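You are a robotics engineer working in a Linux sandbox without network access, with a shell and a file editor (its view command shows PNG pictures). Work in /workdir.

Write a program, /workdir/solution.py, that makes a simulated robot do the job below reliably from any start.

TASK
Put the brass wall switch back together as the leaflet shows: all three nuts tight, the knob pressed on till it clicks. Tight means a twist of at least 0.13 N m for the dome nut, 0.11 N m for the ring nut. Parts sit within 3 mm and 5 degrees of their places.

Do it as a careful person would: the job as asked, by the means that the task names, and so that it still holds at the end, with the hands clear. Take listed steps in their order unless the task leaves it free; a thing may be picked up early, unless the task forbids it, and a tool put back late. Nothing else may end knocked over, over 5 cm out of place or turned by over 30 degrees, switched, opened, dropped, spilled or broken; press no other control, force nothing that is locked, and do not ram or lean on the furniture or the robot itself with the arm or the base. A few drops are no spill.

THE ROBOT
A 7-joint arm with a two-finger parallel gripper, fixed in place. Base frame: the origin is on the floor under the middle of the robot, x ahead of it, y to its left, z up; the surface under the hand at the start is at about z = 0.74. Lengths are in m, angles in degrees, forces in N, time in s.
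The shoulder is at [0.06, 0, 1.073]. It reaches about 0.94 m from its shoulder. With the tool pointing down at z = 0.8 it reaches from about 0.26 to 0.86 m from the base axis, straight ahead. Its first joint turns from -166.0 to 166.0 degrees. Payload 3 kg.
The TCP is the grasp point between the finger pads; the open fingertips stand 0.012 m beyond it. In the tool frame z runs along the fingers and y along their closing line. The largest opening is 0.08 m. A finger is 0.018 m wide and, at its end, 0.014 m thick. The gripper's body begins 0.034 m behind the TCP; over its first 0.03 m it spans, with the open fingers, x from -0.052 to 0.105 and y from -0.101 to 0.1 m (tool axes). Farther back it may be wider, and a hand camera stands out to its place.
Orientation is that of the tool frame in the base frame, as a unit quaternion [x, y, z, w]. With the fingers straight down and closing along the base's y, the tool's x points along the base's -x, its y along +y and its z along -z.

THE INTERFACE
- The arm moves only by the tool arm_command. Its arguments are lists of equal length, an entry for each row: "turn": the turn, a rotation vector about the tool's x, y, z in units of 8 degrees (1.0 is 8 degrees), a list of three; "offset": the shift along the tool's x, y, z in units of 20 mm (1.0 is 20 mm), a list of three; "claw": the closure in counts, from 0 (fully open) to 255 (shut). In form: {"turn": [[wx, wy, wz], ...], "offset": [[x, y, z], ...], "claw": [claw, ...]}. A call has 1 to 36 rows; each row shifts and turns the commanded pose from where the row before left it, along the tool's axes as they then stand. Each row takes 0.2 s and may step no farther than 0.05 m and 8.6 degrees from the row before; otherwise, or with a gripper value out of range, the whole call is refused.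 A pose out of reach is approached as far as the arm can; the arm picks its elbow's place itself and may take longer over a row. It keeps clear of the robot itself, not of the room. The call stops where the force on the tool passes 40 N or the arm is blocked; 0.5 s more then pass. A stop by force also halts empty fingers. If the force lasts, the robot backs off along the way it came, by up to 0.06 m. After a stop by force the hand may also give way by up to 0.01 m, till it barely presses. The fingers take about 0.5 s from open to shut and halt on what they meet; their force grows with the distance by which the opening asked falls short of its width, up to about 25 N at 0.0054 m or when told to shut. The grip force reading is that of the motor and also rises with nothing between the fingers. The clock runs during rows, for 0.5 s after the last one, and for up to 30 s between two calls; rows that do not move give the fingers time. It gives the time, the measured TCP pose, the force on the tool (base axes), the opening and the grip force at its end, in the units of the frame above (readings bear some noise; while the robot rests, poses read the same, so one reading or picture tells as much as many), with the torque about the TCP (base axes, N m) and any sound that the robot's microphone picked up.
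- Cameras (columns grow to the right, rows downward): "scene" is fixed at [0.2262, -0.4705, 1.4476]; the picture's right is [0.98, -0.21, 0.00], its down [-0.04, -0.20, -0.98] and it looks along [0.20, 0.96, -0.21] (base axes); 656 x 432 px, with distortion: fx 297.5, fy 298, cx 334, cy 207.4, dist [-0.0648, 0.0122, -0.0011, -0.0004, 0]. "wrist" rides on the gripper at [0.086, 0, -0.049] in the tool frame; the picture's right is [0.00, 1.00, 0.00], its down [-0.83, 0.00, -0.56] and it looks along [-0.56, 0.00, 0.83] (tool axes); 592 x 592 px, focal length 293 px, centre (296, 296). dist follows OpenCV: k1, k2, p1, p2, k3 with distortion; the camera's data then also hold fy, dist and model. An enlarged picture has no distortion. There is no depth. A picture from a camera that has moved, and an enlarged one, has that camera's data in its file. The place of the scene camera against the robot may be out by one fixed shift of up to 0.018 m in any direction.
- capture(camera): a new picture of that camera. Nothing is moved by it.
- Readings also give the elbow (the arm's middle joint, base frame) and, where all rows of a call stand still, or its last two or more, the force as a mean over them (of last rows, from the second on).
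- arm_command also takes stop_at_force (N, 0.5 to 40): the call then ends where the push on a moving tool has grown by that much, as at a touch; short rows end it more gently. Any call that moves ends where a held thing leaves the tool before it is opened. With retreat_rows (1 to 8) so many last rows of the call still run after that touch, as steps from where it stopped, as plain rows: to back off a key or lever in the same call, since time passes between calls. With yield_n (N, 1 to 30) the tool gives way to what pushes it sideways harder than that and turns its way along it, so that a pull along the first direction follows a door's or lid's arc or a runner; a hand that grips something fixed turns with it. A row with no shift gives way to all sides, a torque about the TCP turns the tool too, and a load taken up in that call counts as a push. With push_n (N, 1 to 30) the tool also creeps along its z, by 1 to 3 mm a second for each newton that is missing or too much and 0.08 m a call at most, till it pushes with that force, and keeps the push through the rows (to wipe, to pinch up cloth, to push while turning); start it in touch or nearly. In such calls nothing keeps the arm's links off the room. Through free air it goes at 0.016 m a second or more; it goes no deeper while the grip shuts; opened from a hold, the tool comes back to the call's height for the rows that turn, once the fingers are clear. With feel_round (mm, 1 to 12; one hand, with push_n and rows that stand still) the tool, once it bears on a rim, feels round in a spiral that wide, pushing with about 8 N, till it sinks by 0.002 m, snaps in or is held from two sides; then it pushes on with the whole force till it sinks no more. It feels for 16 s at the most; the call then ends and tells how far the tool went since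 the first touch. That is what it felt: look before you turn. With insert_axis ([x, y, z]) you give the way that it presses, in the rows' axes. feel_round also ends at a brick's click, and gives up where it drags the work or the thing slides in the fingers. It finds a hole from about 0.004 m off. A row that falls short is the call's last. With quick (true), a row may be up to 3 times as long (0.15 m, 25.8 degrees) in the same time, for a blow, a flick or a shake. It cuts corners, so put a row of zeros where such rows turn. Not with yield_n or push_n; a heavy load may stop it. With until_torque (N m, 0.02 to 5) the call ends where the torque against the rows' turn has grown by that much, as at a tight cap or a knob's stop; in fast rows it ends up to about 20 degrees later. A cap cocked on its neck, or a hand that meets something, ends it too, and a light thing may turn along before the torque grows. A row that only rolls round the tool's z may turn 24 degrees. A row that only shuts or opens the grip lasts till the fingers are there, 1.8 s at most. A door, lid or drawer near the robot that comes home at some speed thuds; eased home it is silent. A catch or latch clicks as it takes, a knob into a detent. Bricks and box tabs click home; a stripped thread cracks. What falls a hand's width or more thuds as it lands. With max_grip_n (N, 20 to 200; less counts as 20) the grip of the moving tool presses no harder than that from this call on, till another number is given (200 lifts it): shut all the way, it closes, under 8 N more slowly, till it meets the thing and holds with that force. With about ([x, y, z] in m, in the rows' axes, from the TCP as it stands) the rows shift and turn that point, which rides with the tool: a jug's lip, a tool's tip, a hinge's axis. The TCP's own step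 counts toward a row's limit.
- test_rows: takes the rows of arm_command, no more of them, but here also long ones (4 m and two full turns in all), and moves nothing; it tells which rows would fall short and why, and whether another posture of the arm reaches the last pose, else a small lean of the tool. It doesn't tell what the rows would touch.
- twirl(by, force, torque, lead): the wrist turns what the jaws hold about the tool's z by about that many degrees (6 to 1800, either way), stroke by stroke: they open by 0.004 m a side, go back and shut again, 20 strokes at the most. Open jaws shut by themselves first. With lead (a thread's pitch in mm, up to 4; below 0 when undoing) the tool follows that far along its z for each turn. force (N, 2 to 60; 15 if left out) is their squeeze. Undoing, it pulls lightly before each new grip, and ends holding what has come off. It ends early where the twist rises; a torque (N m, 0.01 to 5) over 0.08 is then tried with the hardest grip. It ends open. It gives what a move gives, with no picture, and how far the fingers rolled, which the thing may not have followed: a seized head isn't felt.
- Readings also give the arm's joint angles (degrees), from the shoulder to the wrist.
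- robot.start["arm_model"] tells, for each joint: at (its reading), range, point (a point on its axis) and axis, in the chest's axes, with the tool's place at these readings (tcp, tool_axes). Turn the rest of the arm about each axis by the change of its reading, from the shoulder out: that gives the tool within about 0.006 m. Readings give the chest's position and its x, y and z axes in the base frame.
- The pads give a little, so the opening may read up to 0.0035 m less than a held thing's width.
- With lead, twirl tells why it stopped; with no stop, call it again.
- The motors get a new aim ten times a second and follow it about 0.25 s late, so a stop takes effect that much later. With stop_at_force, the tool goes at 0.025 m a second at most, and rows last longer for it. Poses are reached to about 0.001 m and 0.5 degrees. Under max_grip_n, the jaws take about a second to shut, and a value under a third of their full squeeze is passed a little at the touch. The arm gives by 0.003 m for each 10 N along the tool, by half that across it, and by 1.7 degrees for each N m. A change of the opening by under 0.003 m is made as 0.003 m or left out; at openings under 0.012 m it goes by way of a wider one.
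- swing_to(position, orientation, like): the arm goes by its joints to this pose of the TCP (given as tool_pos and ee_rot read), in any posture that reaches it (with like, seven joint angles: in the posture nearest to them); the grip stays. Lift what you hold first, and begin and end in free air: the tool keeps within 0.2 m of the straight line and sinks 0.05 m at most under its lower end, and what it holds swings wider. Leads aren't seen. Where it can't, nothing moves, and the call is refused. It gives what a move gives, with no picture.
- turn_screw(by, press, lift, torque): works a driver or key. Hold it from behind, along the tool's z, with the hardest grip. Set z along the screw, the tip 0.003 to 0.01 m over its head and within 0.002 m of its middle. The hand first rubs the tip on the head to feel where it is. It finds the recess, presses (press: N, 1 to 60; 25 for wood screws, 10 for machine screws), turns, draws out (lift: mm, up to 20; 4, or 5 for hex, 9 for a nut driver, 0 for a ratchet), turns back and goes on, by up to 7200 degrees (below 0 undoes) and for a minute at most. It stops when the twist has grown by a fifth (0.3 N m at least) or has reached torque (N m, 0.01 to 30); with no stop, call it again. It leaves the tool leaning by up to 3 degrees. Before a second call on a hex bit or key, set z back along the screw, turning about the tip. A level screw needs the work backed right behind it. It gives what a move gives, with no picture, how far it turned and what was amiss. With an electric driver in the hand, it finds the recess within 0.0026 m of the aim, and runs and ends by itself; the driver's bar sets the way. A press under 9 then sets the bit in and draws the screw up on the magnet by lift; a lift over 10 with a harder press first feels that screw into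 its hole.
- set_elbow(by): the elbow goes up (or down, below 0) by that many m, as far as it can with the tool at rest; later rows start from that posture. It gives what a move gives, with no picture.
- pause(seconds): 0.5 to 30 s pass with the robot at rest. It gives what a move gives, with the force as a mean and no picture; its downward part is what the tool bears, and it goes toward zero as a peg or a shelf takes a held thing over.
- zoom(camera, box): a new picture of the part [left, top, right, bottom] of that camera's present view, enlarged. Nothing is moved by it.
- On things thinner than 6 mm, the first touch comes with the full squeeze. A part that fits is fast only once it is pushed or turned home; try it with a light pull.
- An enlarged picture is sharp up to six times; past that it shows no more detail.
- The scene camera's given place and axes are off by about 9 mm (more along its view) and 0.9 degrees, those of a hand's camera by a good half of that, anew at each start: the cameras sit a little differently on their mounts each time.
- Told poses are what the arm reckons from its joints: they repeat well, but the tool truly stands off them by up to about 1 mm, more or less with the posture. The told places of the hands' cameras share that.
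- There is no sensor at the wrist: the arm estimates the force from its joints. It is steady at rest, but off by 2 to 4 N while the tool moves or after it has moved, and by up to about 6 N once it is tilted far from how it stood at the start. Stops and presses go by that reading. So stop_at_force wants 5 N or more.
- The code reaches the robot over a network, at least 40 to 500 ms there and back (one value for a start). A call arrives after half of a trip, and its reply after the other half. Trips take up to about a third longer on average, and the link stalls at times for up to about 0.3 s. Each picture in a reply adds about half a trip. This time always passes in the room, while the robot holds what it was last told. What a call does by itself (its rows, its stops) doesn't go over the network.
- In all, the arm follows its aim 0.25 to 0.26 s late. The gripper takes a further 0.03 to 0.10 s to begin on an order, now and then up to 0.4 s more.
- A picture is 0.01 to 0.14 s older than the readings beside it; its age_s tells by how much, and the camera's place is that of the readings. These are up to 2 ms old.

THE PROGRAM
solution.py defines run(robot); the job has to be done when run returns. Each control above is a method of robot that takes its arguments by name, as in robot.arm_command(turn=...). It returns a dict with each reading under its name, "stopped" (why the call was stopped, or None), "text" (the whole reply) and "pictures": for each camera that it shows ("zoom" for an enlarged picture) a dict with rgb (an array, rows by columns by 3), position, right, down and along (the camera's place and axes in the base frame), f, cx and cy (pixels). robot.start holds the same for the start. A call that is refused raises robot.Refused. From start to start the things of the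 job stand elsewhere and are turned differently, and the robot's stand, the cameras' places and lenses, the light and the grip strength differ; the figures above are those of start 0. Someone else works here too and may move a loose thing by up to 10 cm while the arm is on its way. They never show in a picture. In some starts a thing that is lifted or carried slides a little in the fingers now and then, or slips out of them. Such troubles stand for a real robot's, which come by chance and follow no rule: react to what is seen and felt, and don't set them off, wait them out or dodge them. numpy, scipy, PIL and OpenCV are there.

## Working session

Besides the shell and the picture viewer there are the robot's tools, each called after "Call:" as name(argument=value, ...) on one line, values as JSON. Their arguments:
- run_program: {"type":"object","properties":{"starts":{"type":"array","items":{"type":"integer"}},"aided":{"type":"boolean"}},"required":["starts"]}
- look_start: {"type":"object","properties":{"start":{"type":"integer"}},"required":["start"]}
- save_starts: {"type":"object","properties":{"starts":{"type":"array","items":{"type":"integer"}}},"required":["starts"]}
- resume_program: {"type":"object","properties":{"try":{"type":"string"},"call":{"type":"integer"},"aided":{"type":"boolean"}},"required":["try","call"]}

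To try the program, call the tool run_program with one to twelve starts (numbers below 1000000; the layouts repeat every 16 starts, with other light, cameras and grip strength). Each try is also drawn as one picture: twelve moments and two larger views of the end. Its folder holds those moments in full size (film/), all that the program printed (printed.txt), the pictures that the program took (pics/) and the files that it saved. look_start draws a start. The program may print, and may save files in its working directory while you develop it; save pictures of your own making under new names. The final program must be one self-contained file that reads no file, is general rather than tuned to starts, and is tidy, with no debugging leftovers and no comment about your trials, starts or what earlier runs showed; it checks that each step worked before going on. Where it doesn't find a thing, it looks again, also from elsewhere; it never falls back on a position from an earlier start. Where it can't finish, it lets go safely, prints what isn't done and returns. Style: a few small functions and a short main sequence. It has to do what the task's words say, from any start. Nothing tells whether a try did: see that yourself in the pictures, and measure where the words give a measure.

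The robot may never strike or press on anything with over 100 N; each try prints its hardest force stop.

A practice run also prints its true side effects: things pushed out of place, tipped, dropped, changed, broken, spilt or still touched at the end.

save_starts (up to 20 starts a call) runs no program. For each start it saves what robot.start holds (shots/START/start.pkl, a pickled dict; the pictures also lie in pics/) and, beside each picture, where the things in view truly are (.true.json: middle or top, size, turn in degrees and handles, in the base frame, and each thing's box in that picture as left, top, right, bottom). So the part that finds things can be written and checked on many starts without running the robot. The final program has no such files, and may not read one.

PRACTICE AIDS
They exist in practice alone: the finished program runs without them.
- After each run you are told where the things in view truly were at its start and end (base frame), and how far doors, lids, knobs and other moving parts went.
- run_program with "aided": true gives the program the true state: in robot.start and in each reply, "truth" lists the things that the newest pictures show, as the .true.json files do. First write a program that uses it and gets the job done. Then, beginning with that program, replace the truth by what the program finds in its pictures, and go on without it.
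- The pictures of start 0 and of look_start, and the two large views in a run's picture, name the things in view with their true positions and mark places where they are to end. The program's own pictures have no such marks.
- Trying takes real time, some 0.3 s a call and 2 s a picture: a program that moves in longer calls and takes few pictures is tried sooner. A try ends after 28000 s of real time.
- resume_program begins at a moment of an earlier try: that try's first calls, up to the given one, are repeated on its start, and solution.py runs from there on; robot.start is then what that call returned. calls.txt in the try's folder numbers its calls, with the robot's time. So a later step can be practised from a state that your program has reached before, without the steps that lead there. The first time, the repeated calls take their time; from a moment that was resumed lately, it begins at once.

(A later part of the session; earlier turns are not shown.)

Call:
run_program(starts=[0,1,2,3,4,5,6,7,8,9,10,11], aided=true)

```text
start 0: the program ran to its end; ended at 937 s after 447 calls; force stops 0; side effects: none; picture: runs/027_start0/film.png
truly, at the start (base frame, m): switch grid middle [0.227, 0.677, 0.744], turned 51.0 degrees; rocker switch middle [0.3, 0.531, 0.759], turned 118.0 degrees; rocker switch middle [0.308, 0.387, 0.759], turned -137.0 degrees; dimmer module middle [0.551, 0.47, 0.766], turned -57.0 degrees; pilot lamp middle [0.38, 0.591, 0.759], turned 115.0 degrees; brass cover plate middle [0.719, 0.221, 0.746], turned 36.0 degrees; dome nut middle [0.365, 0.44, 0.747], turned 166.0 degrees; dome nut middle [0.279, 0.448, 0.747], turned 37.0 degrees; ring nut middle [0.596, 0.348, 0.744], turned -143.0 degrees; dimmer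 knob middle [0.566, 0.188, 0.75], turned 117.0 degrees
truly, at the end (base frame, m): switch grid middle [0.487, 0.432, 0.787], turned 134.0 degrees; rocker switch middle [0.454, 0.465, 0.79], turned 134.0 degrees; rocker switch middle [0.476, 0.443, 0.79], turned -46.0 degrees; pilot lamp middle [0.52, 0.399, 0.79], turned 135.0 degrees; brass cover plate middle [0.488, 0.432, 0.797], turned -45.0 degrees; dome nut middle [0.541, 0.378, 0.811], turned 32.0 degrees; dome nut middle [0.434, 0.485, 0.811], turned -68.0 degrees; dimmer knob middle [0.498, 0.421, 0.816], turned -65.0 degrees; leaflet middle [0.642, 0.591, 0.873], turned -45.0 degrees
The switch is together.

start 1: the program ran to its end; ended at 958 s after 462 calls; force stops 0; side effects: none; picture: runs/027_start1/film.png
truly, at the start (base frame, m): switch grid middle [0.33, 0.497, 0.744], turned -133.0 degrees; rocker switch middle [0.422, 0.698, 0.759], turned -70.0 degrees; rocker switch middle [0.476, 0.41, 0.759], turned -60.0 degrees; dimmer module middle [0.406, 0.316, 0.766], turned -149.0 degrees; pilot lamp middle [0.657, 0.251, 0.759], turned 23.0 degrees; brass cover plate middle [0.854, 0.21, 0.746], turned 26.0 degrees; dome nut middle [0.353, 0.356, 0.747], turned -17.0 degrees; dome nut middle [0.807, 0.324, 0.747], turned -41.0 degrees; ring nut middle [0.685, 0.348, 0.744], turned 49.0 degrees; dimmer knob middle [0.547, 0.325, 0.75], turned -65.0 degrees
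truly, at the end (base frame, m): switch grid middle [0.559, 0.431, 0.787], turned -46.0 degrees; rocker switch middle [0.526, 0.464, 0.79], turned -46.0 degrees; rocker switch middle [0.548, 0.442, 0.79], turned -46.0 degrees; pilot lamp middle [0.591, 0.398, 0.79], turned 135.0 degrees; brass cover plate middle [0.559, 0.431, 0.797], turned -45.0 degrees; dome nut middle [0.505, 0.485, 0.811], turned -119.0 degrees; dome nut middle [0.612, 0.378, 0.811], turned -157.0 degrees; dimmer knob middle [0.57, 0.42, 0.816], turned 6.0 degrees; leaflet middle [0.727, 0.6, 0.873], turned -45.0 degrees
Setback: the fingers closed on 0 mm instead of the knob
The switch is together.

start 2: the program ran to its end; ended at 1016 s after 482 calls; force stops 0; side effects: none; picture: runs/027_start2/film.png
truly, at the start (base frame, m): switch grid middle [0.276, 0.772, 0.744], turned 152.0 degrees; rocker switch middle [0.277, 0.452, 0.759], turned 127.0 degrees; rocker switch middle [0.304, 0.517, 0.759], turned -91.0 degrees; dimmer module middle [0.369, 0.363, 0.766], turned -129.0 degrees; pilot lamp middle [0.482, 0.282, 0.759], turned 84.0 degrees; brass cover plate middle [0.665, 0.206, 0.746], turned 70.0 degrees; dome nut middle [0.599, 0.377, 0.747], turned -120.0 degrees; dome nut middle [0.564, 0.541, 0.747], turned 142.0 degrees; ring nut middle [0.656, 0.421, 0.744], turned -105.0 degrees; dimmer knob middle [0.425, 0.422, 0.75], turned 30.0 degrees
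truly, at the end (base frame, m): switch grid middle [0.488, 0.503, 0.787], turned -45.0 degrees; rocker switch middle [0.455, 0.535, 0.79], turned 135.0 degrees; rocker switch middle [0.477, 0.513, 0.79], turned -45.0 degrees; pilot lamp middle [0.521, 0.47, 0.79], turned 135.0 degrees; brass cover plate middle [0.488, 0.502, 0.797], turned -45.0 degrees; dome nut middle [0.434, 0.556, 0.811], turned 17.0 degrees; dome nut middle [0.542, 0.448, 0.811], turned -34.0 degrees; dimmer knob middle [0.499, 0.492, 0.816], turned 139.0 degrees; leaflet middle [0.605, 0.687, 0.873], turned -45.0 degrees
Setback: the fingers closed on 0 mm instead of the lamp
The switch is together.

start 3: the program ran to its end; ended at 1203 s after 543 calls; force stops 0; side effects: none; picture: runs/027_start3/film.png
truly, at the start (base frame, m): switch grid middle [0.784, 0.164, 0.744], turned 48.0 degrees; rocker switch middle [0.7, 0.31, 0.759], turned 138.0 degrees; rocker switch middle [0.658, 0.062, 0.759], turned -123.0 degrees; dimmer module middle [0.569, 0.091, 0.766], turned 97.0 degrees; pilot lamp middle [0.675, -0.241, 0.759], turned -153.0 degrees; brass cover plate middle [0.832, -0.247, 0.746], turned -87.0 degrees; dome nut middle [0.549, 0.0, 0.747], turned 133.0 degrees; dome nut middle [0.631, -0.17, 0.747], turned -70.0 degrees; dimmer knob middle [0.674, -0.087, 0.75], turned 34.0 degrees
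truly, at the end (base frame, m): switch grid middle [0.75, -0.039, 0.787], turned 90.0 degrees; rocker switch middle [0.75, 0.007, 0.79], turned -90.0 degrees; rocker switch middle [0.75, -0.024, 0.79], turned -90.0 degrees; pilot lamp middle [0.75, -0.086, 0.79], turned -90.0 degrees; brass cover plate middle [0.75, -0.04, 0.797], turned -90.0 degrees; dome nut middle [0.75, 0.036, 0.811], turned 42.0 degrees; dome nut middle [0.75, -0.116, 0.811], turned -174.0 degrees; dimmer knob middle [0.75, -0.055, 0.816], turned 139.0 degrees; leaflet middle [0.989, -0.04, 0.873], turned -90.0 degrees
Setback: the fingers closed on 0 mm instead of the rocker
The switch is together.

start 4: the program ran to its end; ended at 1202 s after 529 calls; force stops 0; side effects: none; picture: runs/027_start4/film.png
truly, at the start (base frame, m): switch grid middle [0.397, 0.627, 0.744], turned 137.0 degrees; rocker switch middle [0.196, 0.535, 0.759], turned -61.0 degrees; rocker switch middle [0.51, 0.159, 0.759], turned 9.0 degrees; dimmer module middle [0.351, 0.35, 0.766], turned -141.0 degrees; pilot lamp middle [0.579, 0.465, 0.759], turned 70.0 degrees; brass cover plate middle [0.601, 0.178, 0.746], turned 138.0 degrees; dome nut middle [0.456, 0.19, 0.747], turned -87.0 degrees; dome nut middle [0.66, 0.277, 0.747], turned -114.0 degrees; ring nut middle [0.521, 0.3, 0.744], turned -107.0 degrees; dimmer knob middle [0.836, 0.161, 0.75], turned -20.0 degrees
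truly, at the end (base frame, m): switch grid middle [0.524, 0.396, 0.787], turned 135.0 degrees; rocker switch middle [0.491, 0.428, 0.79], turned -45.0 degrees; rocker switch middle [0.513, 0.407, 0.79], turned 135.0 degrees; pilot lamp middle [0.556, 0.363, 0.79], turned 135.0 degrees; brass cover plate middle [0.523, 0.396, 0.797], turned -45.0 degrees; dome nut middle [0.577, 0.342, 0.811], turned 158.0 degrees; dome nut middle [0.47, 0.45, 0.811], turned 104.0 degrees; dimmer knob middle [0.535, 0.384, 0.816], turned 155.0 degrees; leaflet middle [0.692, 0.565, 0.873], turned -45.0 degrees
Setback: a part slipped out of the fingers
Setback: the hand met something on its way to the grid
The switch is together.

start 5: the program ran to its end; ended at 1758 s after 703 calls; force stops 0; side effects: none; picture: runs/027_start5/film.png
truly, at the start (base frame, m): switch grid middle [0.449, 0.706, 0.744], turned -59.0 degrees; rocker switch middle [0.375, 0.616, 0.759], turned -22.0 degrees; rocker switch middle [0.382, 0.404, 0.759], turned 154.0 degrees; dimmer module middle [0.614, 0.555, 0.766], turned -43.0 degrees; pilot lamp middle [0.48, 0.452, 0.759], turned 148.0 degrees; brass cover plate middle [0.841, 0.273, 0.746], turned -15.0 degrees; dome nut middle [0.557, 0.62, 0.747], turned 17.0 degrees; dome nut middle [0.706, 0.374, 0.747], turned -32.0 degrees; ring nut middle [0.765, 0.385, 0.744], turned 161.0 degrees; dimmer knob middle [0.76, 0.451, 0.75], turned -75.0 degrees
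truly, at the end (base frame, m): switch grid middle [0.594, 0.466, 0.787], turned -45.0 degrees; rocker switch middle [0.583, 0.477, 0.79], turned -45.0 degrees; rocker switch middle [0.561, 0.499, 0.79], turned -45.0 degrees; pilot lamp middle [0.627, 0.433, 0.79], turned 135.0 degrees; brass cover plate middle [0.594, 0.466, 0.797], turned -45.0 degrees; dome nut middle [0.648, 0.413, 0.811], turned -131.0 degrees; dome nut middle [0.54, 0.52, 0.811], turned -139.0 degrees; dimmer knob middle [0.604, 0.455, 0.816], turned 55.0 degrees; leaflet middle [0.763, 0.635, 0.873], turned -45.0 degrees
Setback: a part slipped out of the fingers
Setback: the fingers closed on 0 mm instead of the rocker
Setback: there is no way to grasp the rocker
Setback: a part slipped out of the fingers
The switch is together.

start 6: the program ran to its end; ended at 1151 s after 548 calls; force stops 0; side effects: none; picture: runs/027_start6/film.png
truly, at the start (base frame, m): switch grid middle [0.397, 0.656, 0.744], turned -75.0 degrees; rocker switch middle [0.197, 0.636, 0.759], turned 96.0 degrees; rocker switch middle [0.461, 0.375, 0.759], turned 111.0 degrees; dimmer module middle [0.53, 0.565, 0.766], turned 137.0 degrees; pilot lamp middle [0.41, 0.426, 0.759], turned 62.0 degrees; brass cover plate middle [0.715, 0.312, 0.746], turned 48.0 degrees; dome nut middle [0.626, 0.448, 0.747], turned 30.0 degrees; dome nut middle [0.71, 0.193, 0.747], turned -68.0 degrees; ring nut middle [0.342, 0.46, 0.744], turned -10.0 degrees; dimmer knob middle [0.592, 0.329, 0.75], turned -122.0 degrees
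truly, at the end (base frame, m): switch grid middle [0.523, 0.468, 0.787], turned -45.0 degrees; rocker switch middle [0.512, 0.478, 0.79], turned 135.0 degrees; rocker switch middle [0.49, 0.5, 0.79], turned 135.0 degrees; pilot lamp middle [0.556, 0.434, 0.79], turned 135.0 degrees; brass cover plate middle [0.523, 0.467, 0.797], turned -45.0 degrees; dome nut middle [0.47, 0.52, 0.811], turned -143.0 degrees; dome nut middle [0.577, 0.413, 0.811], turned -94.0 degrees; dimmer knob middle [0.534, 0.457, 0.816], turned 43.0 degrees; leaflet middle [0.692, 0.635, 0.873], turned -45.0 degrees
Setback: the views of the box disagree
Setback: the hand met something on its way to the grid
Setback: the ring isn't where it was seen
The switch is together.

start 7: the program ran to its end; ended at 1172 s after 497 calls; force stops 0; side effects: none; picture: runs/027_start7/film.png
truly, at the start (base frame, m): switch grid middle [0.216, 0.585, 0.744], turned -64.0 degrees; rocker switch middle [0.393, 0.462, 0.759], turned 49.0 degrees; rocker switch middle [0.476, 0.309, 0.759], turned 93.0 degrees; dimmer module middle [0.464, 0.391, 0.766], turned 144.0 degrees; pilot lamp middle [0.672, 0.416, 0.759], turned 36.0 degrees; brass cover plate middle [0.718, 0.237, 0.746], turned -38.0 degrees; dome nut middle [0.577, 0.266, 0.747], turned 105.0 degrees; dome nut middle [0.403, 0.317, 0.747], turned 165.0 degrees; ring nut middle [0.467, 0.244, 0.744], turned 94.0 degrees; dimmer knob middle [0.55, 0.552, 0.75], turned 135.0 degrees; leaflet middle [0.638, 0.683, 0.873], turned -44.0 degrees
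truly, at the end (base frame, m): switch grid middle [0.487, 0.503, 0.787], turned -46.0 degrees; rocker switch middle [0.455, 0.535, 0.79], turned 134.0 degrees; rocker switch middle [0.477, 0.513, 0.79], turned 134.0 degrees; pilot lamp middle [0.52, 0.469, 0.79], turned 135.0 degrees; brass cover plate middle [0.487, 0.502, 0.797], turned -45.0 degrees; dome nut middle [0.434, 0.556, 0.811], turned 17.0 degrees; dome nut middle [0.542, 0.448, 0.811], turned 4.0 degrees; dimmer knob middle [0.498, 0.492, 0.816], turned -147.0 degrees; leaflet middle [0.638, 0.683, 0.873], turned -44.0 degrees
Setback: the fingers closed on 0 mm instead of the ring
The switch is together.

start 8: the program ran to its end; ended at 1108 s after 445 calls; force stops 0; side effects: none; picture: runs/027_start8/film.png
truly, at the start (base frame, m): switch grid middle [0.4, 0.754, 0.744], turned -84.0 degrees; rocker switch middle [0.313, 0.64, 0.759], turned -8.0 degrees; rocker switch middle [0.39, 0.493, 0.759], turned 27.0 degrees; dimmer module middle [0.465, 0.444, 0.766], turned 6.0 degrees; pilot lamp middle [0.51, 0.598, 0.759], turned -58.0 degrees; brass cover plate middle [0.758, 0.278, 0.746], turned -101.0 degrees; dome nut middle [0.681, 0.519, 0.747], turned -135.0 degrees; dome nut middle [0.471, 0.368, 0.747], turned 43.0 degrees; ring nut middle [0.577, 0.352, 0.744], turned 89.0 degrees; dimmer knob middle [0.558, 0.277, 0.75], turned 103.0 degrees
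truly, at the end (base frame, m): switch grid middle [0.594, 0.466, 0.787], turned -45.0 degrees; rocker switch middle [0.583, 0.477, 0.79], turned 135.0 degrees; rocker switch middle [0.561, 0.499, 0.79], turned 135.0 degrees; pilot lamp middle [0.627, 0.433, 0.79], turned -45.0 degrees; brass cover plate middle [0.594, 0.467, 0.797], turned -45.0 degrees; dome nut middle [0.648, 0.413, 0.811], turned 78.0 degrees; dome nut middle [0.54, 0.521, 0.811], turned -51.0 degrees; dimmer knob middle [0.605, 0.455, 0.816], turned -83.0 degrees; leaflet middle [0.763, 0.636, 0.873], turned -45.0 degrees
The switch is together.

start 9: the program ran to its end; ended at 1239 s after 501 calls; force stops 0; side effects: none; picture: runs/027_start9/film.png
truly, at the start (base frame, m): switch grid middle [0.395, 0.668, 0.744], turned 27.0 degrees; rocker switch middle [0.221, 0.666, 0.759], turned 124.0 degrees; rocker switch middle [0.41, 0.394, 0.759], turned 163.0 degrees; dimmer module middle [0.267, 0.539, 0.766], turned 48.0 degrees; pilot lamp middle [0.455, 0.589, 0.759], turned 9.0 degrees; brass cover plate middle [0.7, 0.143, 0.746], turned -41.0 degrees; dome nut middle [0.562, 0.525, 0.747], turned 160.0 degrees; dome nut middle [0.543, 0.316, 0.747], turned -109.0 degrees; ring nut middle [0.411, 0.292, 0.744], turned -1.0 degrees; dimmer knob middle [0.785, 0.327, 0.75], turned -53.0 degrees
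truly, at the end (base frame, m): switch grid middle [0.559, 0.431, 0.787], turned 135.0 degrees; rocker switch middle [0.526, 0.464, 0.79], turned 135.0 degrees; rocker switch middle [0.548, 0.442, 0.79], turned -45.0 degrees; pilot lamp middle [0.591, 0.398, 0.79], turned -45.0 degrees; brass cover plate middle [0.558, 0.431, 0.797], turned -45.0 degrees; dome nut middle [0.612, 0.378, 0.811], turned 37.0 degrees; dome nut middle [0.505, 0.485, 0.811], turned 67.0 degrees; dimmer knob middle [0.57, 0.42, 0.816], turned 125.0 degrees; leaflet middle [0.727, 0.6, 0.873], turned -45.0 degrees
Setback: a part slipped out of the fingers
The switch is together.

start 10: the program ran to its end; ended at 1196 s after 509 calls; force stops 0; side effects: none; picture: runs/027_start10/film.png
truly, at the start (base frame, m): switch grid middle [0.479, 0.631, 0.744], turned -49.0 degrees; rocker switch middle [0.465, 0.458, 0.759], turned -158.0 degrees; rocker switch middle [0.35, 0.461, 0.759], turned 86.0 degrees; dimmer module middle [0.74, 0.425, 0.766], turned 9.0 degrees; pilot lamp middle [0.416, 0.409, 0.759], turned -144.0 degrees; brass cover plate middle [0.867, 0.192, 0.746], turned 137.0 degrees; dome nut middle [0.634, 0.274, 0.747], turned 38.0 degrees; dome nut middle [0.752, 0.274, 0.747], turned 25.0 degrees; ring nut middle [0.545, 0.392, 0.744], turned -111.0 degrees; dimmer knob middle [0.697, 0.233, 0.75], turned 152.0 degrees
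truly, at the end (base frame, m): switch grid middle [0.63, 0.431, 0.787], turned -45.0 degrees; rocker switch middle [0.597, 0.464, 0.79], turned -45.0 degrees; rocker switch middle [0.619, 0.442, 0.79], turned 135.0 degrees; pilot lamp middle [0.663, 0.399, 0.79], turned -45.0 degrees; brass cover plate middle [0.629, 0.431, 0.797], turned -45.0 degrees; dome nut middle [0.683, 0.378, 0.811], turned -160.0 degrees; dome nut middle [0.576, 0.485, 0.811], turned -106.0 degrees; dimmer knob middle [0.641, 0.421, 0.816], turned -37.0 degrees; leaflet middle [0.798, 0.6, 0.873], turned -45.0 degrees
Setback: a part slipped out of the fingers
The switch is together.

start 11: the program ran to its end; ended at 1168 s after 504 calls; force stops 0; side effects: none; picture: runs/027_start11/film.png
truly, at the start (base frame, m): switch grid middle [0.411, 0.687, 0.744], turned 37.0 degrees; rocker switch middle [0.531, 0.684, 0.759], turned -105.0 degrees; rocker switch middle [0.488, 0.529, 0.759], turned -55.0 degrees; dimmer module middle [0.636, 0.609, 0.766], turned -151.0 degrees; pilot lamp middle [0.244, 0.684, 0.759], turned 26.0 degrees; brass cover plate middle [0.84, 0.355, 0.746], turned 118.0 degrees; dome nut middle [0.45, 0.592, 0.747], turned -133.0 degrees; dome nut middle [0.754, 0.237, 0.747], turned -8.0 degrees; ring nut middle [0.564, 0.343, 0.744], turned 97.0 degrees; dimmer knob middle [0.451, 0.45, 0.75], turned -105.0 degrees
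truly, at the end (base frame, m): switch grid middle [0.594, 0.538, 0.787], turned 135.0 degrees; rocker switch middle [0.561, 0.571, 0.79], turned -45.0 degrees; rocker switch middle [0.583, 0.549, 0.79], turned -45.0 degrees; pilot lamp middle [0.627, 0.505, 0.79], turned -45.0 degrees; brass cover plate middle [0.593, 0.538, 0.797], turned -45.0 degrees; dome nut middle [0.54, 0.591, 0.811], turned -42.0 degrees; dome nut middle [0.648, 0.484, 0.811], turned -111.0 degrees; dimmer knob middle [0.605, 0.527, 0.816], turned 75.0 degrees; leaflet middle [0.763, 0.706, 0.873], turned -45.0 degrees
Setback: the fingers closed on 0 mm instead of the lamp
The switch is together.
```

```bash
cd /workdir && ls runs/027_start0 | head -30 && for s in 0 1 2 3 4 5 6 7 8 9 10 11; do echo "--- $s"; grep -E "SETBACK|SLIP|STOPPED|short|felt|slid|examine|set down|Traceback" runs/027_start$s/log.txt | cut -c1-200; done
```

```text
0040_check_grid.jpg
0049_load_grid.jpg
0050_refit_box.jpg
0058_inspect_grid.jpg
0061_check_rocker.jpg
0070_load_rocker.jpg
0071_refit_grid.jpg
0079_inspect_rocker.jpg
0082_check_rocker.jpg
0091_load_rocker.jpg
0092_refit_grid.jpg
0100_inspect_rocker.jpg
0103_check_dimmer.jpg
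0113_load_dimmer.jpg
0120_check_dimmer.jpg
0129_load_dimmer.jpg
0130_refit_grid.jpg
0138_inspect_dimmer.jpg
0141_check_lamp.jpg
0150_load_lamp.jpg
0151_refit_grid.jpg
0159_inspect_lamp.jpg
0162_check_plate.jpg
0171_load_plate.jpg
0172_refit_box.jpg
0180_inspect_plate.jpg
0183_check_ring.jpg
0194_load_ring.jpg
0201_check_ring.jpg
0211_load_ring.jpg
--- 0
113 228 set down dimmer [160.  -70.  108.4] lean 1 tilt 0 gap -0.0
194 376 set down ring [160. -50. 180.] lean 16 tilt 0 gap -0.0
211 413 slid 0.78 [ 1.2 -0.1  0.2  0.4 -0.4  0.1]
441 928 STOPPED stopped in row 10: it sank and bears again, or is held from two sides; the commanded pose is now the measured one [0.0, 0.0, -2.7]
441 928 felt [ 0.5  0.1  0.   0.3 -0.3 -0.1] snap T[-0.5  0.2  0.2] y-65 t0
--- 1
49 114 slid 0.94 [ 0.4 -0.3 -3.5 -0.1  0.2 -0.4]
92 196 set down rocker [-100.  -130.   105.1] lean 0 tilt 0 gap -0.0001
157 311 STOPPED stopped in row 10: it sank and bears again, or is held from two sides; the commanded pose is now the measured one [-0.2, 0.0, 0.2]
157 311 felt [ 1.3 -0.5  0.   0.  -0.   0.1]  T[-1.2  0.6  0.6] y136 t0
175 346 slid 0.91 [ 0.   0.1 -2.  -0.2  3.  -0.3]
339 698 set down dome [260.  -50.   75.3] lean 24 tilt 0 gap -0.0
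417 873 SETBACK the fingers closed on 0 mm instead of the knob
439 913 examine knob 0.89 [149.6 -65.2  -0.9] 0 T[-0.5 -0.4  0.7] y-66 t0
456 950 STOPPED stopped in row 10: it sank and bears again, or is held from two sides; the commanded pose is now the measured one [-1.3, 1.4, -0.7]
456 950 felt [ 0.7 -0.2  0.1  0.2  0.1 -0.1] snap T[-1.   0.4  0.4] y6 t0
--- 2
50 114 set down dome [180. -50. 120.] lean 0 tilt 0 gap 0.0001
67 148 set down grid [-320.   -50.   107.1] lean 16 tilt 0 gap -0.0002
163 320 SETBACK the fingers closed on 0 mm instead of the lamp
185 368 examine lamp 0.86 [  82.5 -105.2   -1.1] 0 T[-0.1 -0.1  0.9] y87 t0
192 396 examine dome 0.96 [166.9 -10.2  -0.8] 1 T[ 0.1  0.4 -0.7] y-120 t0
199 416 examine dome 0.95 [179.9 -49.5  -1. ] 0 T[-0.3  0.1 -0.5] y172 t0
476 1008 STOPPED stopped in row 10: it sank and bears again, or is held from two sides; the commanded pose is now the measured one [0.1, -0.5, -0.2]
476 1008 felt [ 0.4  0.2 -0.5  0.3 -0.2 -0. ] snap T[-0.3  0.9 -1. ] y139 t0
--- 3
55 156 set down ring [-240.  -50.   45.] lean 8 tilt 0 gap 0.0
109 261 SETBACK the fingers closed on 0 mm instead of the rocker
131 315 examine rocker 0.66 [ -69.4 -137.1   -0.8] 0 T[0.8 0.5 1.3] y-123 t0
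138 348 examine ring 0.68 [-240.2  -49.3   -1.2] 1 T[0.9 0.6 1.5] y-52 t0
172 416 slid 0.79 [ 0.7  0.2 -3.3 -0.1  0.  -0.1]
216 496 set down plate [ 200.   -50.  -177.6] lean 16 tilt 0 gap -0.0001
515 1155 set down knob [  40.  -110.    90.2] lean 16 tilt 0 gap -0.0
532 1186 slid 0.86 [ 0.1  1.1 -1.9  1.1 -0.4  0. ]
537 1195 STOPPED stopped in row 10: it sank and bears again, or is held from two sides; the commanded pose is now the measured one [1.6, 3.0, 1.8]
537 1195 felt [ 0.5  0.1  1.2  0.3 -0.1  0.2] snap T[0.5 1.1 2. ] y139 t0
--- 4
47 123 STOPPED stopped in row 5: the held thing left the tool; the commanded pose is now the measured one [-1.2, 0.1, -0.6]
47 123 SLIP at [-251.6   74.9   74.6]
47 123 SETBACK a part slipped out of the fingers
69 184 examine grid 0.94 [-253.1   74.1   -0.5] 1 T[ 0.2 -0.1 -0.1] y136 t0
77 213 SETBACK the hand met something on its way to the grid
99 275 examine grid 0.92 [-328.   122.    -0.4] 1 T[ 0.5  0.1 -0.2] y136 t0
106 303 examine ring 0.84 [ 66.4 -69.3  -0.7] 0 T[0.3 0.  0.1] y-107 t0
181 451 slid 0.77 [ 1.5 -0.3  0.2 -0.4 -0.1 -0.3]
203 492 set down lamp [-160.   -50.   174.5] lean 8 tilt 0 gap -0.0
219 520 slid 0.89 [ 0.5  0.2 -2.2 -0.3 -0.5 -0.1]
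264 610 set down ring [  60.  -130.   -93.4] lean 17 tilt 0 gap -0.0
502 1150 set down knob [320.  -50.   14.8] lean 16 tilt 0 gap 0.0
523 1194 STOPPED stopped in row 10: it sank and bears again, or is held from two sides; the commanded pose is now the measured one [-0.9, 1.2, 0.1]
523 1194 felt [0.2 0.7 0.1 0.5 0.  0.3] snap T[0.3 0.3 0. ] y155 t0
--- 5
55 168 set down grid [-320.  -110.  -103.4] lean 16 tilt 0 gap 0.0001
111 289 STOPPED stopped in row 6: the held thing left the tool; the commanded pose is now the measured one [-0.2, -0.6, 0.6]
111 289 SLIP at [-260.8  -48.4   99.8]
111 289 SETBACK a part slipped out of the fingers
133 346 examine rocker 0.81 [-238.4 -138.3   36.5] 180 
139 382 SETBACK the fingers closed on 0 mm instead of the rocker
161 438 examine rocker 0.71 [180.3 177.6   8.6] 115 T[-272.4   46.9   49.3] y-45 t0
161 438 SETBACK there is no way to grasp the rocker
183 514 examine rocker 0.54 [180.  175.2  17.8] 126 T[-271.8   47.    43.3] y-45 t0
190 550 examine rocker 0.78 [-237.2 -208.9   37. ] 180 T[0.2 0.1 0.9] y-42 t180
201 593 set down rocker [-240.  -170.    63.5] lean 56 tilt 96 gap 0.0
212 616 examine rocker 0.78 [-229.2 -149.7   15.1] 78 T[0.  0.6 0.9] y-72 t78
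223 658 set down rocker [-240.  -170.  -116.3] lean 26 tilt 0 gap 0.0
261 739 set down dimmer [-180.   -50.    61.9] lean 0 tilt 0 gap 0.0
300 817 set down lamp [ -60.  -130.    42.3] lean 0 tilt 0 gap -0.0
338 901 set down plate [ 320.   -50.  -149.7] lean 32 tilt 0 gap -0.0001
378 988 slid 0.74 [-0.1  0.3 -1.5  0.4 -0.5  0. ]
378 988 set down ring [180.  -50.  120.2] lean 15 tilt 0 gap -0.0001
460 1178 set down dome [160.  -50.  165.2] lean 16 tilt 0 gap -0.0001
555 1409 STOPPED stopped in row 5: the held thing left the tool; the commanded pose is now the measured one [-0.7, 0.4, 1.8]
555 1409 SLIP at [-134.5   83.1   78.8]
555 1409 SETBACK a part slipped out of the fingers
577 1457 examine dome 0.97 [-208.2   78.2   -0.8] 0 T[0.9 0.1 0.4] y20 t0
590 1489 set down dome [-200.   -50.    74.8] lean 16 tilt 0 gap 0.0001
675 1700 set down knob [160.  -50.  -29.8] lean 24 tilt 0 gap -0.0001
697 1748 STOPPED stopped in row 10: it sank and bears again, or is held from two sides; the commanded pose is now the measured one [-0.5, 0.1, 2.3]
697 1748 felt [ 0.2  0.   7.  -0.4 -0.2  0. ] snap T[-0.2  0.5  7.6] y55 t0
--- 6
26 56 SETBACK the views of the box disagree
79 189 set down dome [ 160.  -110.    89.9] lean 8 tilt 0 gap -0.0
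92 215 SETBACK the hand met something on its way to the grid
114 269 examine grid 0.99 [-306.9   43.1   -1.4] 2 T[ 1.5 -0.5  2.3] y-74 t0
122 297 examine dome 0.93 [ 157.8 -109.1   -1.2] 1 T[ 1.1 -1.5  1.6] y30 t0
129 317 examine dome 0.97 [326.8 -61.6  -1.1] 1 T[ 0.7 -0.8  1.5] y-68 t0
146 355 STOPPED stopped in row 10: it sank and bears again, or is held from two sides; the commanded pose is now the measured one [1.6, -3.0, 0.6]
146 355 felt [ 2.4 -0.5  0.6  0.1  0.7  0.1]  T[0.6 0.1 1.5] y-45 t0
209 458 slid 0.74 [-0.3 -0.5 -4.2 -2.9 -0.2 -0.2]
209 458 set down dimmer [-180.   -50.    61.7] lean 5 tilt 0 gap 0.0
281 582 SETBACK the ring isn't where it was seen
303 619 examine dome 0.94 [ 157.7 -109.2   -0.9] 1 T[ 1.1 -1.6  1.3] y30 t0
310 638 examine dome 0.98 [326.9 -61.5  -1.7] 2 T[ 0.7 -1.2  2.1] y-68 t0
317 656 examine ring 0.72 [-122.6 -132.9   -1.3] 1 T[ 1.3 -0.7  2.2] y-10 t0
392 821 STOPPED stopped in row 10: it sank and bears again, or is held from two sides; the commanded pose is now the measured one [2.5, -3.2, 0.5]
392 821 felt [-0.3  0.8 -1.8 -0.1  0.5  0.4]  T[ 1.1 -1.1 -0.4] y-120 t0
393 826 STOPPED stopped in row 10: it sank and bears again, or is held from two sides; the commanded pose is now the measured one [0.9, -2.3, 0.6]
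393 826 felt [-0.5  0.8 -1.8 -0.   1.3  0.3]  T[ 1.2 -1.  -0.4] y-120 t0
396 828 slid 0.59 [ 0.2 -0.3 -2.4 -0.7  0.2 -0. ]
476 996 STOPPED stopped in row 10: it sank and bears again, or is held from two sides; the commanded pose is now the measured one [2.4, -0.1, -1.3]
476 996 felt [ 0.6  1.6 -0.2 -0.1  1.  -0.1]  T[-0.3 -0.9  1.2] y162 t1
542 1143 STOPPED stopped in row 10: it sank and bears again, or is held from two sides; the commanded pose is now the measured one [2.7, -0.8, -1.1]
542 1143 felt [ 2.2  0.8 -0.1 -0.  -0.4  0.1] snap T[-0.3  1.   1.3] y43 t0
--- 7
52 141 set down knob [-160.   -70.    29.8] lean 0 tilt 0 gap -0.0001
132 305 set down dimmer [ 100.  -130.    68.8] lean 0 tilt 0 gap -0.0
207 463 SETBACK the fingers closed on 0 mm instead of the ring
229 512 examine knob 0.88 [-158.9  -69.1   -1.3] 0 T[0.7 0.2 0.7] y75 t0
237 537 examine ring 0.73 [ 258.  -172.9   -1.4] 2 T[ 0.8 -0.3  0.8] y97 t0
341 790 STOPPED stopped in row 10: it sank and bears again, or is held from two sides; the commanded pose is now the measured one [-1.5, -0.6, 0.9]
341 790 felt [-1.1 -0.  -0.9  0.1  0.8 -0.1]  T[ 0.8  0.8 -1. ] y33 t0
491 1162 STOPPED stopped in row 10: it sank and bears again, or is held from two sides; the commanded pose is now the measured one [0.4, -0.6, -0.5]
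491 1162 felt [ 0.2  0.  -0.3  0.6 -0.1 -0.1] snap T[-0.3  0.7 -0.4] y-147 t0
--- 8
50 138 set down dome [160.  -70.  149.8] lean 8 tilt 0 gap 0.0
67 182 set down grid [-280.  -170.   171.2] lean 24 tilt 0 gap -0.0001
172 427 felt [-0.2 -1.3  0.1  0.  -0.   0.2]  T[ 0.3 -0.3  0.2] y-45 t0
189 464 slid 0.95 [-0.6 -0.6 -4.5 -0.   0.6 -0.1]
210 512 slid 0.77 [ 0.1  1.4  0.5  0.6 -0.1 -0. ]
439 1098 STOPPED stopped in row 10: it sank and bears again, or is held from two sides; the commanded pose is now the measured one [-1.6, -3.0, 2.7]
439 1098 felt [ 0.  -0.1  0.   0.5  0.   0.1] snap T[-0.3  0.9 -0.1] y-83 t0
--- 9
52 153 STOPPED stopped in row 19: the held thing left the tool; the commanded pose is now the measured one [1.2, 1.6, -0.5]
52 153 SLIP at [-29.1   6.4  99.1]
52 153 SETBACK a part slipped out of the fingers
74 213 examine grid 0.93 [-53.7  -9.6  41.8] 1 T[0.4 1.1 1. ] y119 t0
85 257 set down grid [-160.  -130.   133.8] lean 0 tilt 0 gap -0.0001
212 550 felt [-1.9  0.1  0.5 -0.  -0.1  1.6]  T[-1.9  2.5  0.4] y-46 t0
214 553 short [ 8.7  0.2  3.7 -0.   0.5  0.8] None
382 964 set down dome [-180.   -50.  -119.8] lean 16 tilt 0 gap -0.0001
474 1181 set down knob [240.  -50.   60.1] lean 16 tilt 0 gap 0.0
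495 1229 STOPPED stopped in row 10: it sank and bears again, or is held from two sides; the commanded pose is now the measured one [-1.5, 0.1, 0.4]
495 1229 felt [ 0.5 -0.2 -0.6  0.1 -0.6  0. ] snap T[-0.4  1.  -0.3] y125 t0
--- 10
70 172 slid 0.72 [ 0.7 -0.1 -5.2 -0.  -0.3 -0. ]
114 265 set down dimmer [  40.  -130.   -95.9] lean 16 tilt 0 gap -0.0001
171 386 STOPPED stopped in row 10: the held thing left the tool; the commanded pose is now the measured one [-2.2, 0.3, -2.9]
171 386 SLIP at [334.6  -0.8 160.1]
171 386 SETBACK a part slipped out of the fingers
193 436 examine plate 0.93 [336.8  -2.7  -0.7] 1 T[-0.3 -1.6  0.7] y141 t0
200 463 examine dome 0.93 [197.8 -24.6  -0.3] 1 T[ 0.6 -1.1 -0.2] y25 t0
207 485 examine dome 0.9 [ 114.4 -107.7   -0.4] 0 T[ 0.4 -1.3 -0.1] y38 t0
221 518 set down plate [ 320.   -70.  -173.8] lean 40 tilt 0 gap -0.0
238 557 slid 0.93 [-0.6  0.2 -2.8  0.2  0.3  0.1]
261 599 set down ring [ -40.  -110.    89.9] lean 16 tilt 0 gap -0.0001
503 1187 STOPPED stopped in row 10: it sank and bears again, or is held from two sides; the commanded pose is now the measured one [-0.7, 0.8, -1.3]
503 1187 felt [-0.   0.1 -0.3 -0.1 -0.  -0. ] snap T[ 0.3 -0.3  0.2] y-37 t0
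--- 11
53 134 set down rocker [-140.  -130.    60.2] lean 15 tilt 0 gap -0.0001
70 172 set down dimmer [  20.  -110.  -105.6] lean 23 tilt 0 gap -0.0
112 277 STOPPED stopped in row 10: it sank and bears again, or is held from two sides; the commanded pose is now the measured one [1.7, 2.2, 1.9]
112 277 felt [-0.6  1.8  0.5  0.5  0.7  0.1]  T[ 0.2 -0.4  0.2] y-45 t0
130 306 set down rocker [-100. -130.   20.] lean 1 tilt 0 gap -0.0001
184 412 SETBACK the fingers closed on 0 mm instead of the lamp
206 466 examine lamp 0.83 [-385.3 -190.1   -0.3] 0 T[-0.1  0.   0.5] y24 t0
240 552 set down plate [260.  -50.  163.4] lean 39 tilt 0 gap 0.0001
498 1160 STOPPED stopped in row 10: it sank and bears again, or is held from two sides; the commanded pose is now the measured one [-3.3, -0.6, 3.1]
498 1160 felt [ 0.   0.4 -0.2  0.2  0.3 -0.3] snap T[-0.5  0.4 -0.3] y75 t0
```

```bash
cd /workdir && for s in 0 1 2 3 4 5 6 7 8 9 10 11; do echo "--- $s"; grep -E "resists" runs/027_start$s/log.txt | awk '{printf "%s ", $4}'; echo; grep -E "EXTRA" runs/027_start$s/log.txt | cut -d' ' -f3- | cut -c1-80 | sort | uniq -c | sort -rn | head -5; grep -E "inspect" runs/027_start$s/log.txt | awk '{printf "%s:%s ", $4, $5}'; echo; done
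```

```text
--- 0
0 0 1 2 0 1 2 1 2 
      1 EXTRA {'heard': 'snap'}
grid:0.96 rocker:0.83 rocker:0.87 dimmer:0.73 lamp:0.93 plate:0.96 ring:0.57 ring:0.6 ring:0.58 ring:0.57 dome:0.65 dome:0.65 dome:0.63 dome:0.79 dome:0.63 dome:0.65 dome:0.64 dome:0.7 knob:0.75 
--- 1
0 0 1 2 1 2 1 2 
      1 EXTRA {'heard': 'snap'}
grid:0.92 rocker:0.72 rocker:0.83 dimmer:0.73 lamp:0.91 plate:0.89 ring:0.56 ring:0.53 ring:0.58 dome:0.56 dome:0.65 dome:0.59 dome:0.63 dome:0.68 dome:0.63 dome:0.64 dome:0.61 knob:0.63 
--- 2
0 1 2 1 2 0 1 2 
      1 EXTRA {'heard': 'snap'}
grid:0.98 rocker:0.79 rocker:0.76 dimmer:0.77 lamp:0.91 plate:0.94 ring:0.59 ring:0.6 ring:0.57 ring:0.53 dome:0.66 dome:0.67 dome:0.64 dome:0.66 dome:0.68 dome:0.63 dome:0.68 dome:0.8 knob:0.78 
--- 3
1 1 1 2 0 1 2 0 0 0 0 1 2 
      1 EXTRA {'heard': 'snap'}
grid:0.88 rocker:0.77 rocker:0.7 dimmer:0.63 lamp:0.94 plate:0.95 ring:0.44 ring:0.36 ring:0.46 dome:0.57 dome:0.62 dome:0.46 dome:0.62 dome:0.56 dome:0.64 dome:0.62 dome:0.59 dome:0.69 knob:0.76 
--- 4
0 1 2 0 1 2 0 1 2 
      1 EXTRA {'heard': 'snap'}
grid:0.91 rocker:0.84 rocker:0.82 dimmer:0.65 lamp:0.87 plate:0.95 ring:0.57 ring:0.52 ring:0.62 dome:0.72 dome:0.76 dome:0.72 dome:0.71 dome:0.75 dome:0.67 dome:0.66 dome:0.72 knob:0.8 
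--- 5
1 2 0 1 2 1 2 
      1 EXTRA {'heard': 'snap'}
grid:0.97 rocker:0.84 rocker:0.87 dimmer:0.68 lamp:0.91 plate:0.95 ring:0.56 ring:0.57 ring:0.59 ring:0.42 dome:0.59 dome:0.6 dome:0.63 dome:0.66 dome:0.71 dome:0.56 dome:0.62 dome:0.55 dome:0.74 knob:0.73 
--- 6
1 2 1 1 2 1 2 
      1 EXTRA {'heard': 'snap'}
grid:0.92 rocker:0.75 rocker:0.77 dimmer:0.83 lamp:0.81 plate:0.91 ring:0.5 ring:0.54 ring:0.48 dome:0.6 dome:0.74 dome:0.71 dome:0.67 dome:0.61 dome:0.67 dome:0.6 dome:0.64 knob:0.67 
--- 7
0 0 0 1 2 0 0 1 2 1 2 
      1 EXTRA {'heard': 'snap'}
grid:0.89 rocker:0.76 rocker:0.77 dimmer:0.69 lamp:0.88 plate:0.95 ring:0.54 ring:0.49 ring:0.47 dome:0.63 dome:0.7 dome:0.66 dome:0.65 dome:0.57 dome:0.67 dome:0.66 dome:0.71 knob:0.61 
--- 8
0 0 1 1 2 1 2 1 2 
      1 EXTRA {'heard': 'snap'}
grid:0.96 rocker:0.8 rocker:0.83 dimmer:0.79 lamp:0.93 plate:0.94 ring:0.58 ring:0.56 ring:0.48 ring:0.61 dome:0.55 dome:0.64 dome:0.67 dome:0.73 dome:0.68 dome:0.59 dome:0.66 dome:0.77 knob:0.71 
--- 9
0 1 1 1 2 1 2 0 1 2 
      1 EXTRA {'heard': 'snap'}
grid:0.89 rocker:0.85 rocker:0.8 dimmer:0.75 lamp:0.75 plate:0.82 ring:0.59 ring:0.47 ring:0.57 dome:0.66 dome:0.73 dome:0.78 dome:0.7 dome:0.64 dome:0.74 dome:0.64 dome:0.78 knob:0.78 
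--- 10
1 1 2 1 2 1 2 
      1 EXTRA {'heard': 'thud'}
      1 EXTRA {'heard': 'snap'}
grid:0.98 rocker:0.8 rocker:0.72 dimmer:0.69 lamp:0.86 plate:0.96 ring:0.61 ring:0.67 ring:0.58 ring:0.54 dome:0.54 dome:0.65 dome:0.55 dome:0.58 dome:0.67 dome:0.61 dome:0.66 dome:0.59 dome:0.53 dome:0.7 knob:0.68 
--- 11
0 1 2 1 2 0 1 2 
      1 EXTRA {'heard': 'snap'}
grid:0.97 rocker:0.8 rocker:0.78 dimmer:0.75 lamp:0.93 plate:0.93 ring:0.59 ring:0.48 ring:0.44 ring:0.58 dome:0.49 dome:0.58 dome:0.57 dome:0.7 dome:0.64 dome:0.65 dome:0.61 dome:0.56 knob:0.67 
```

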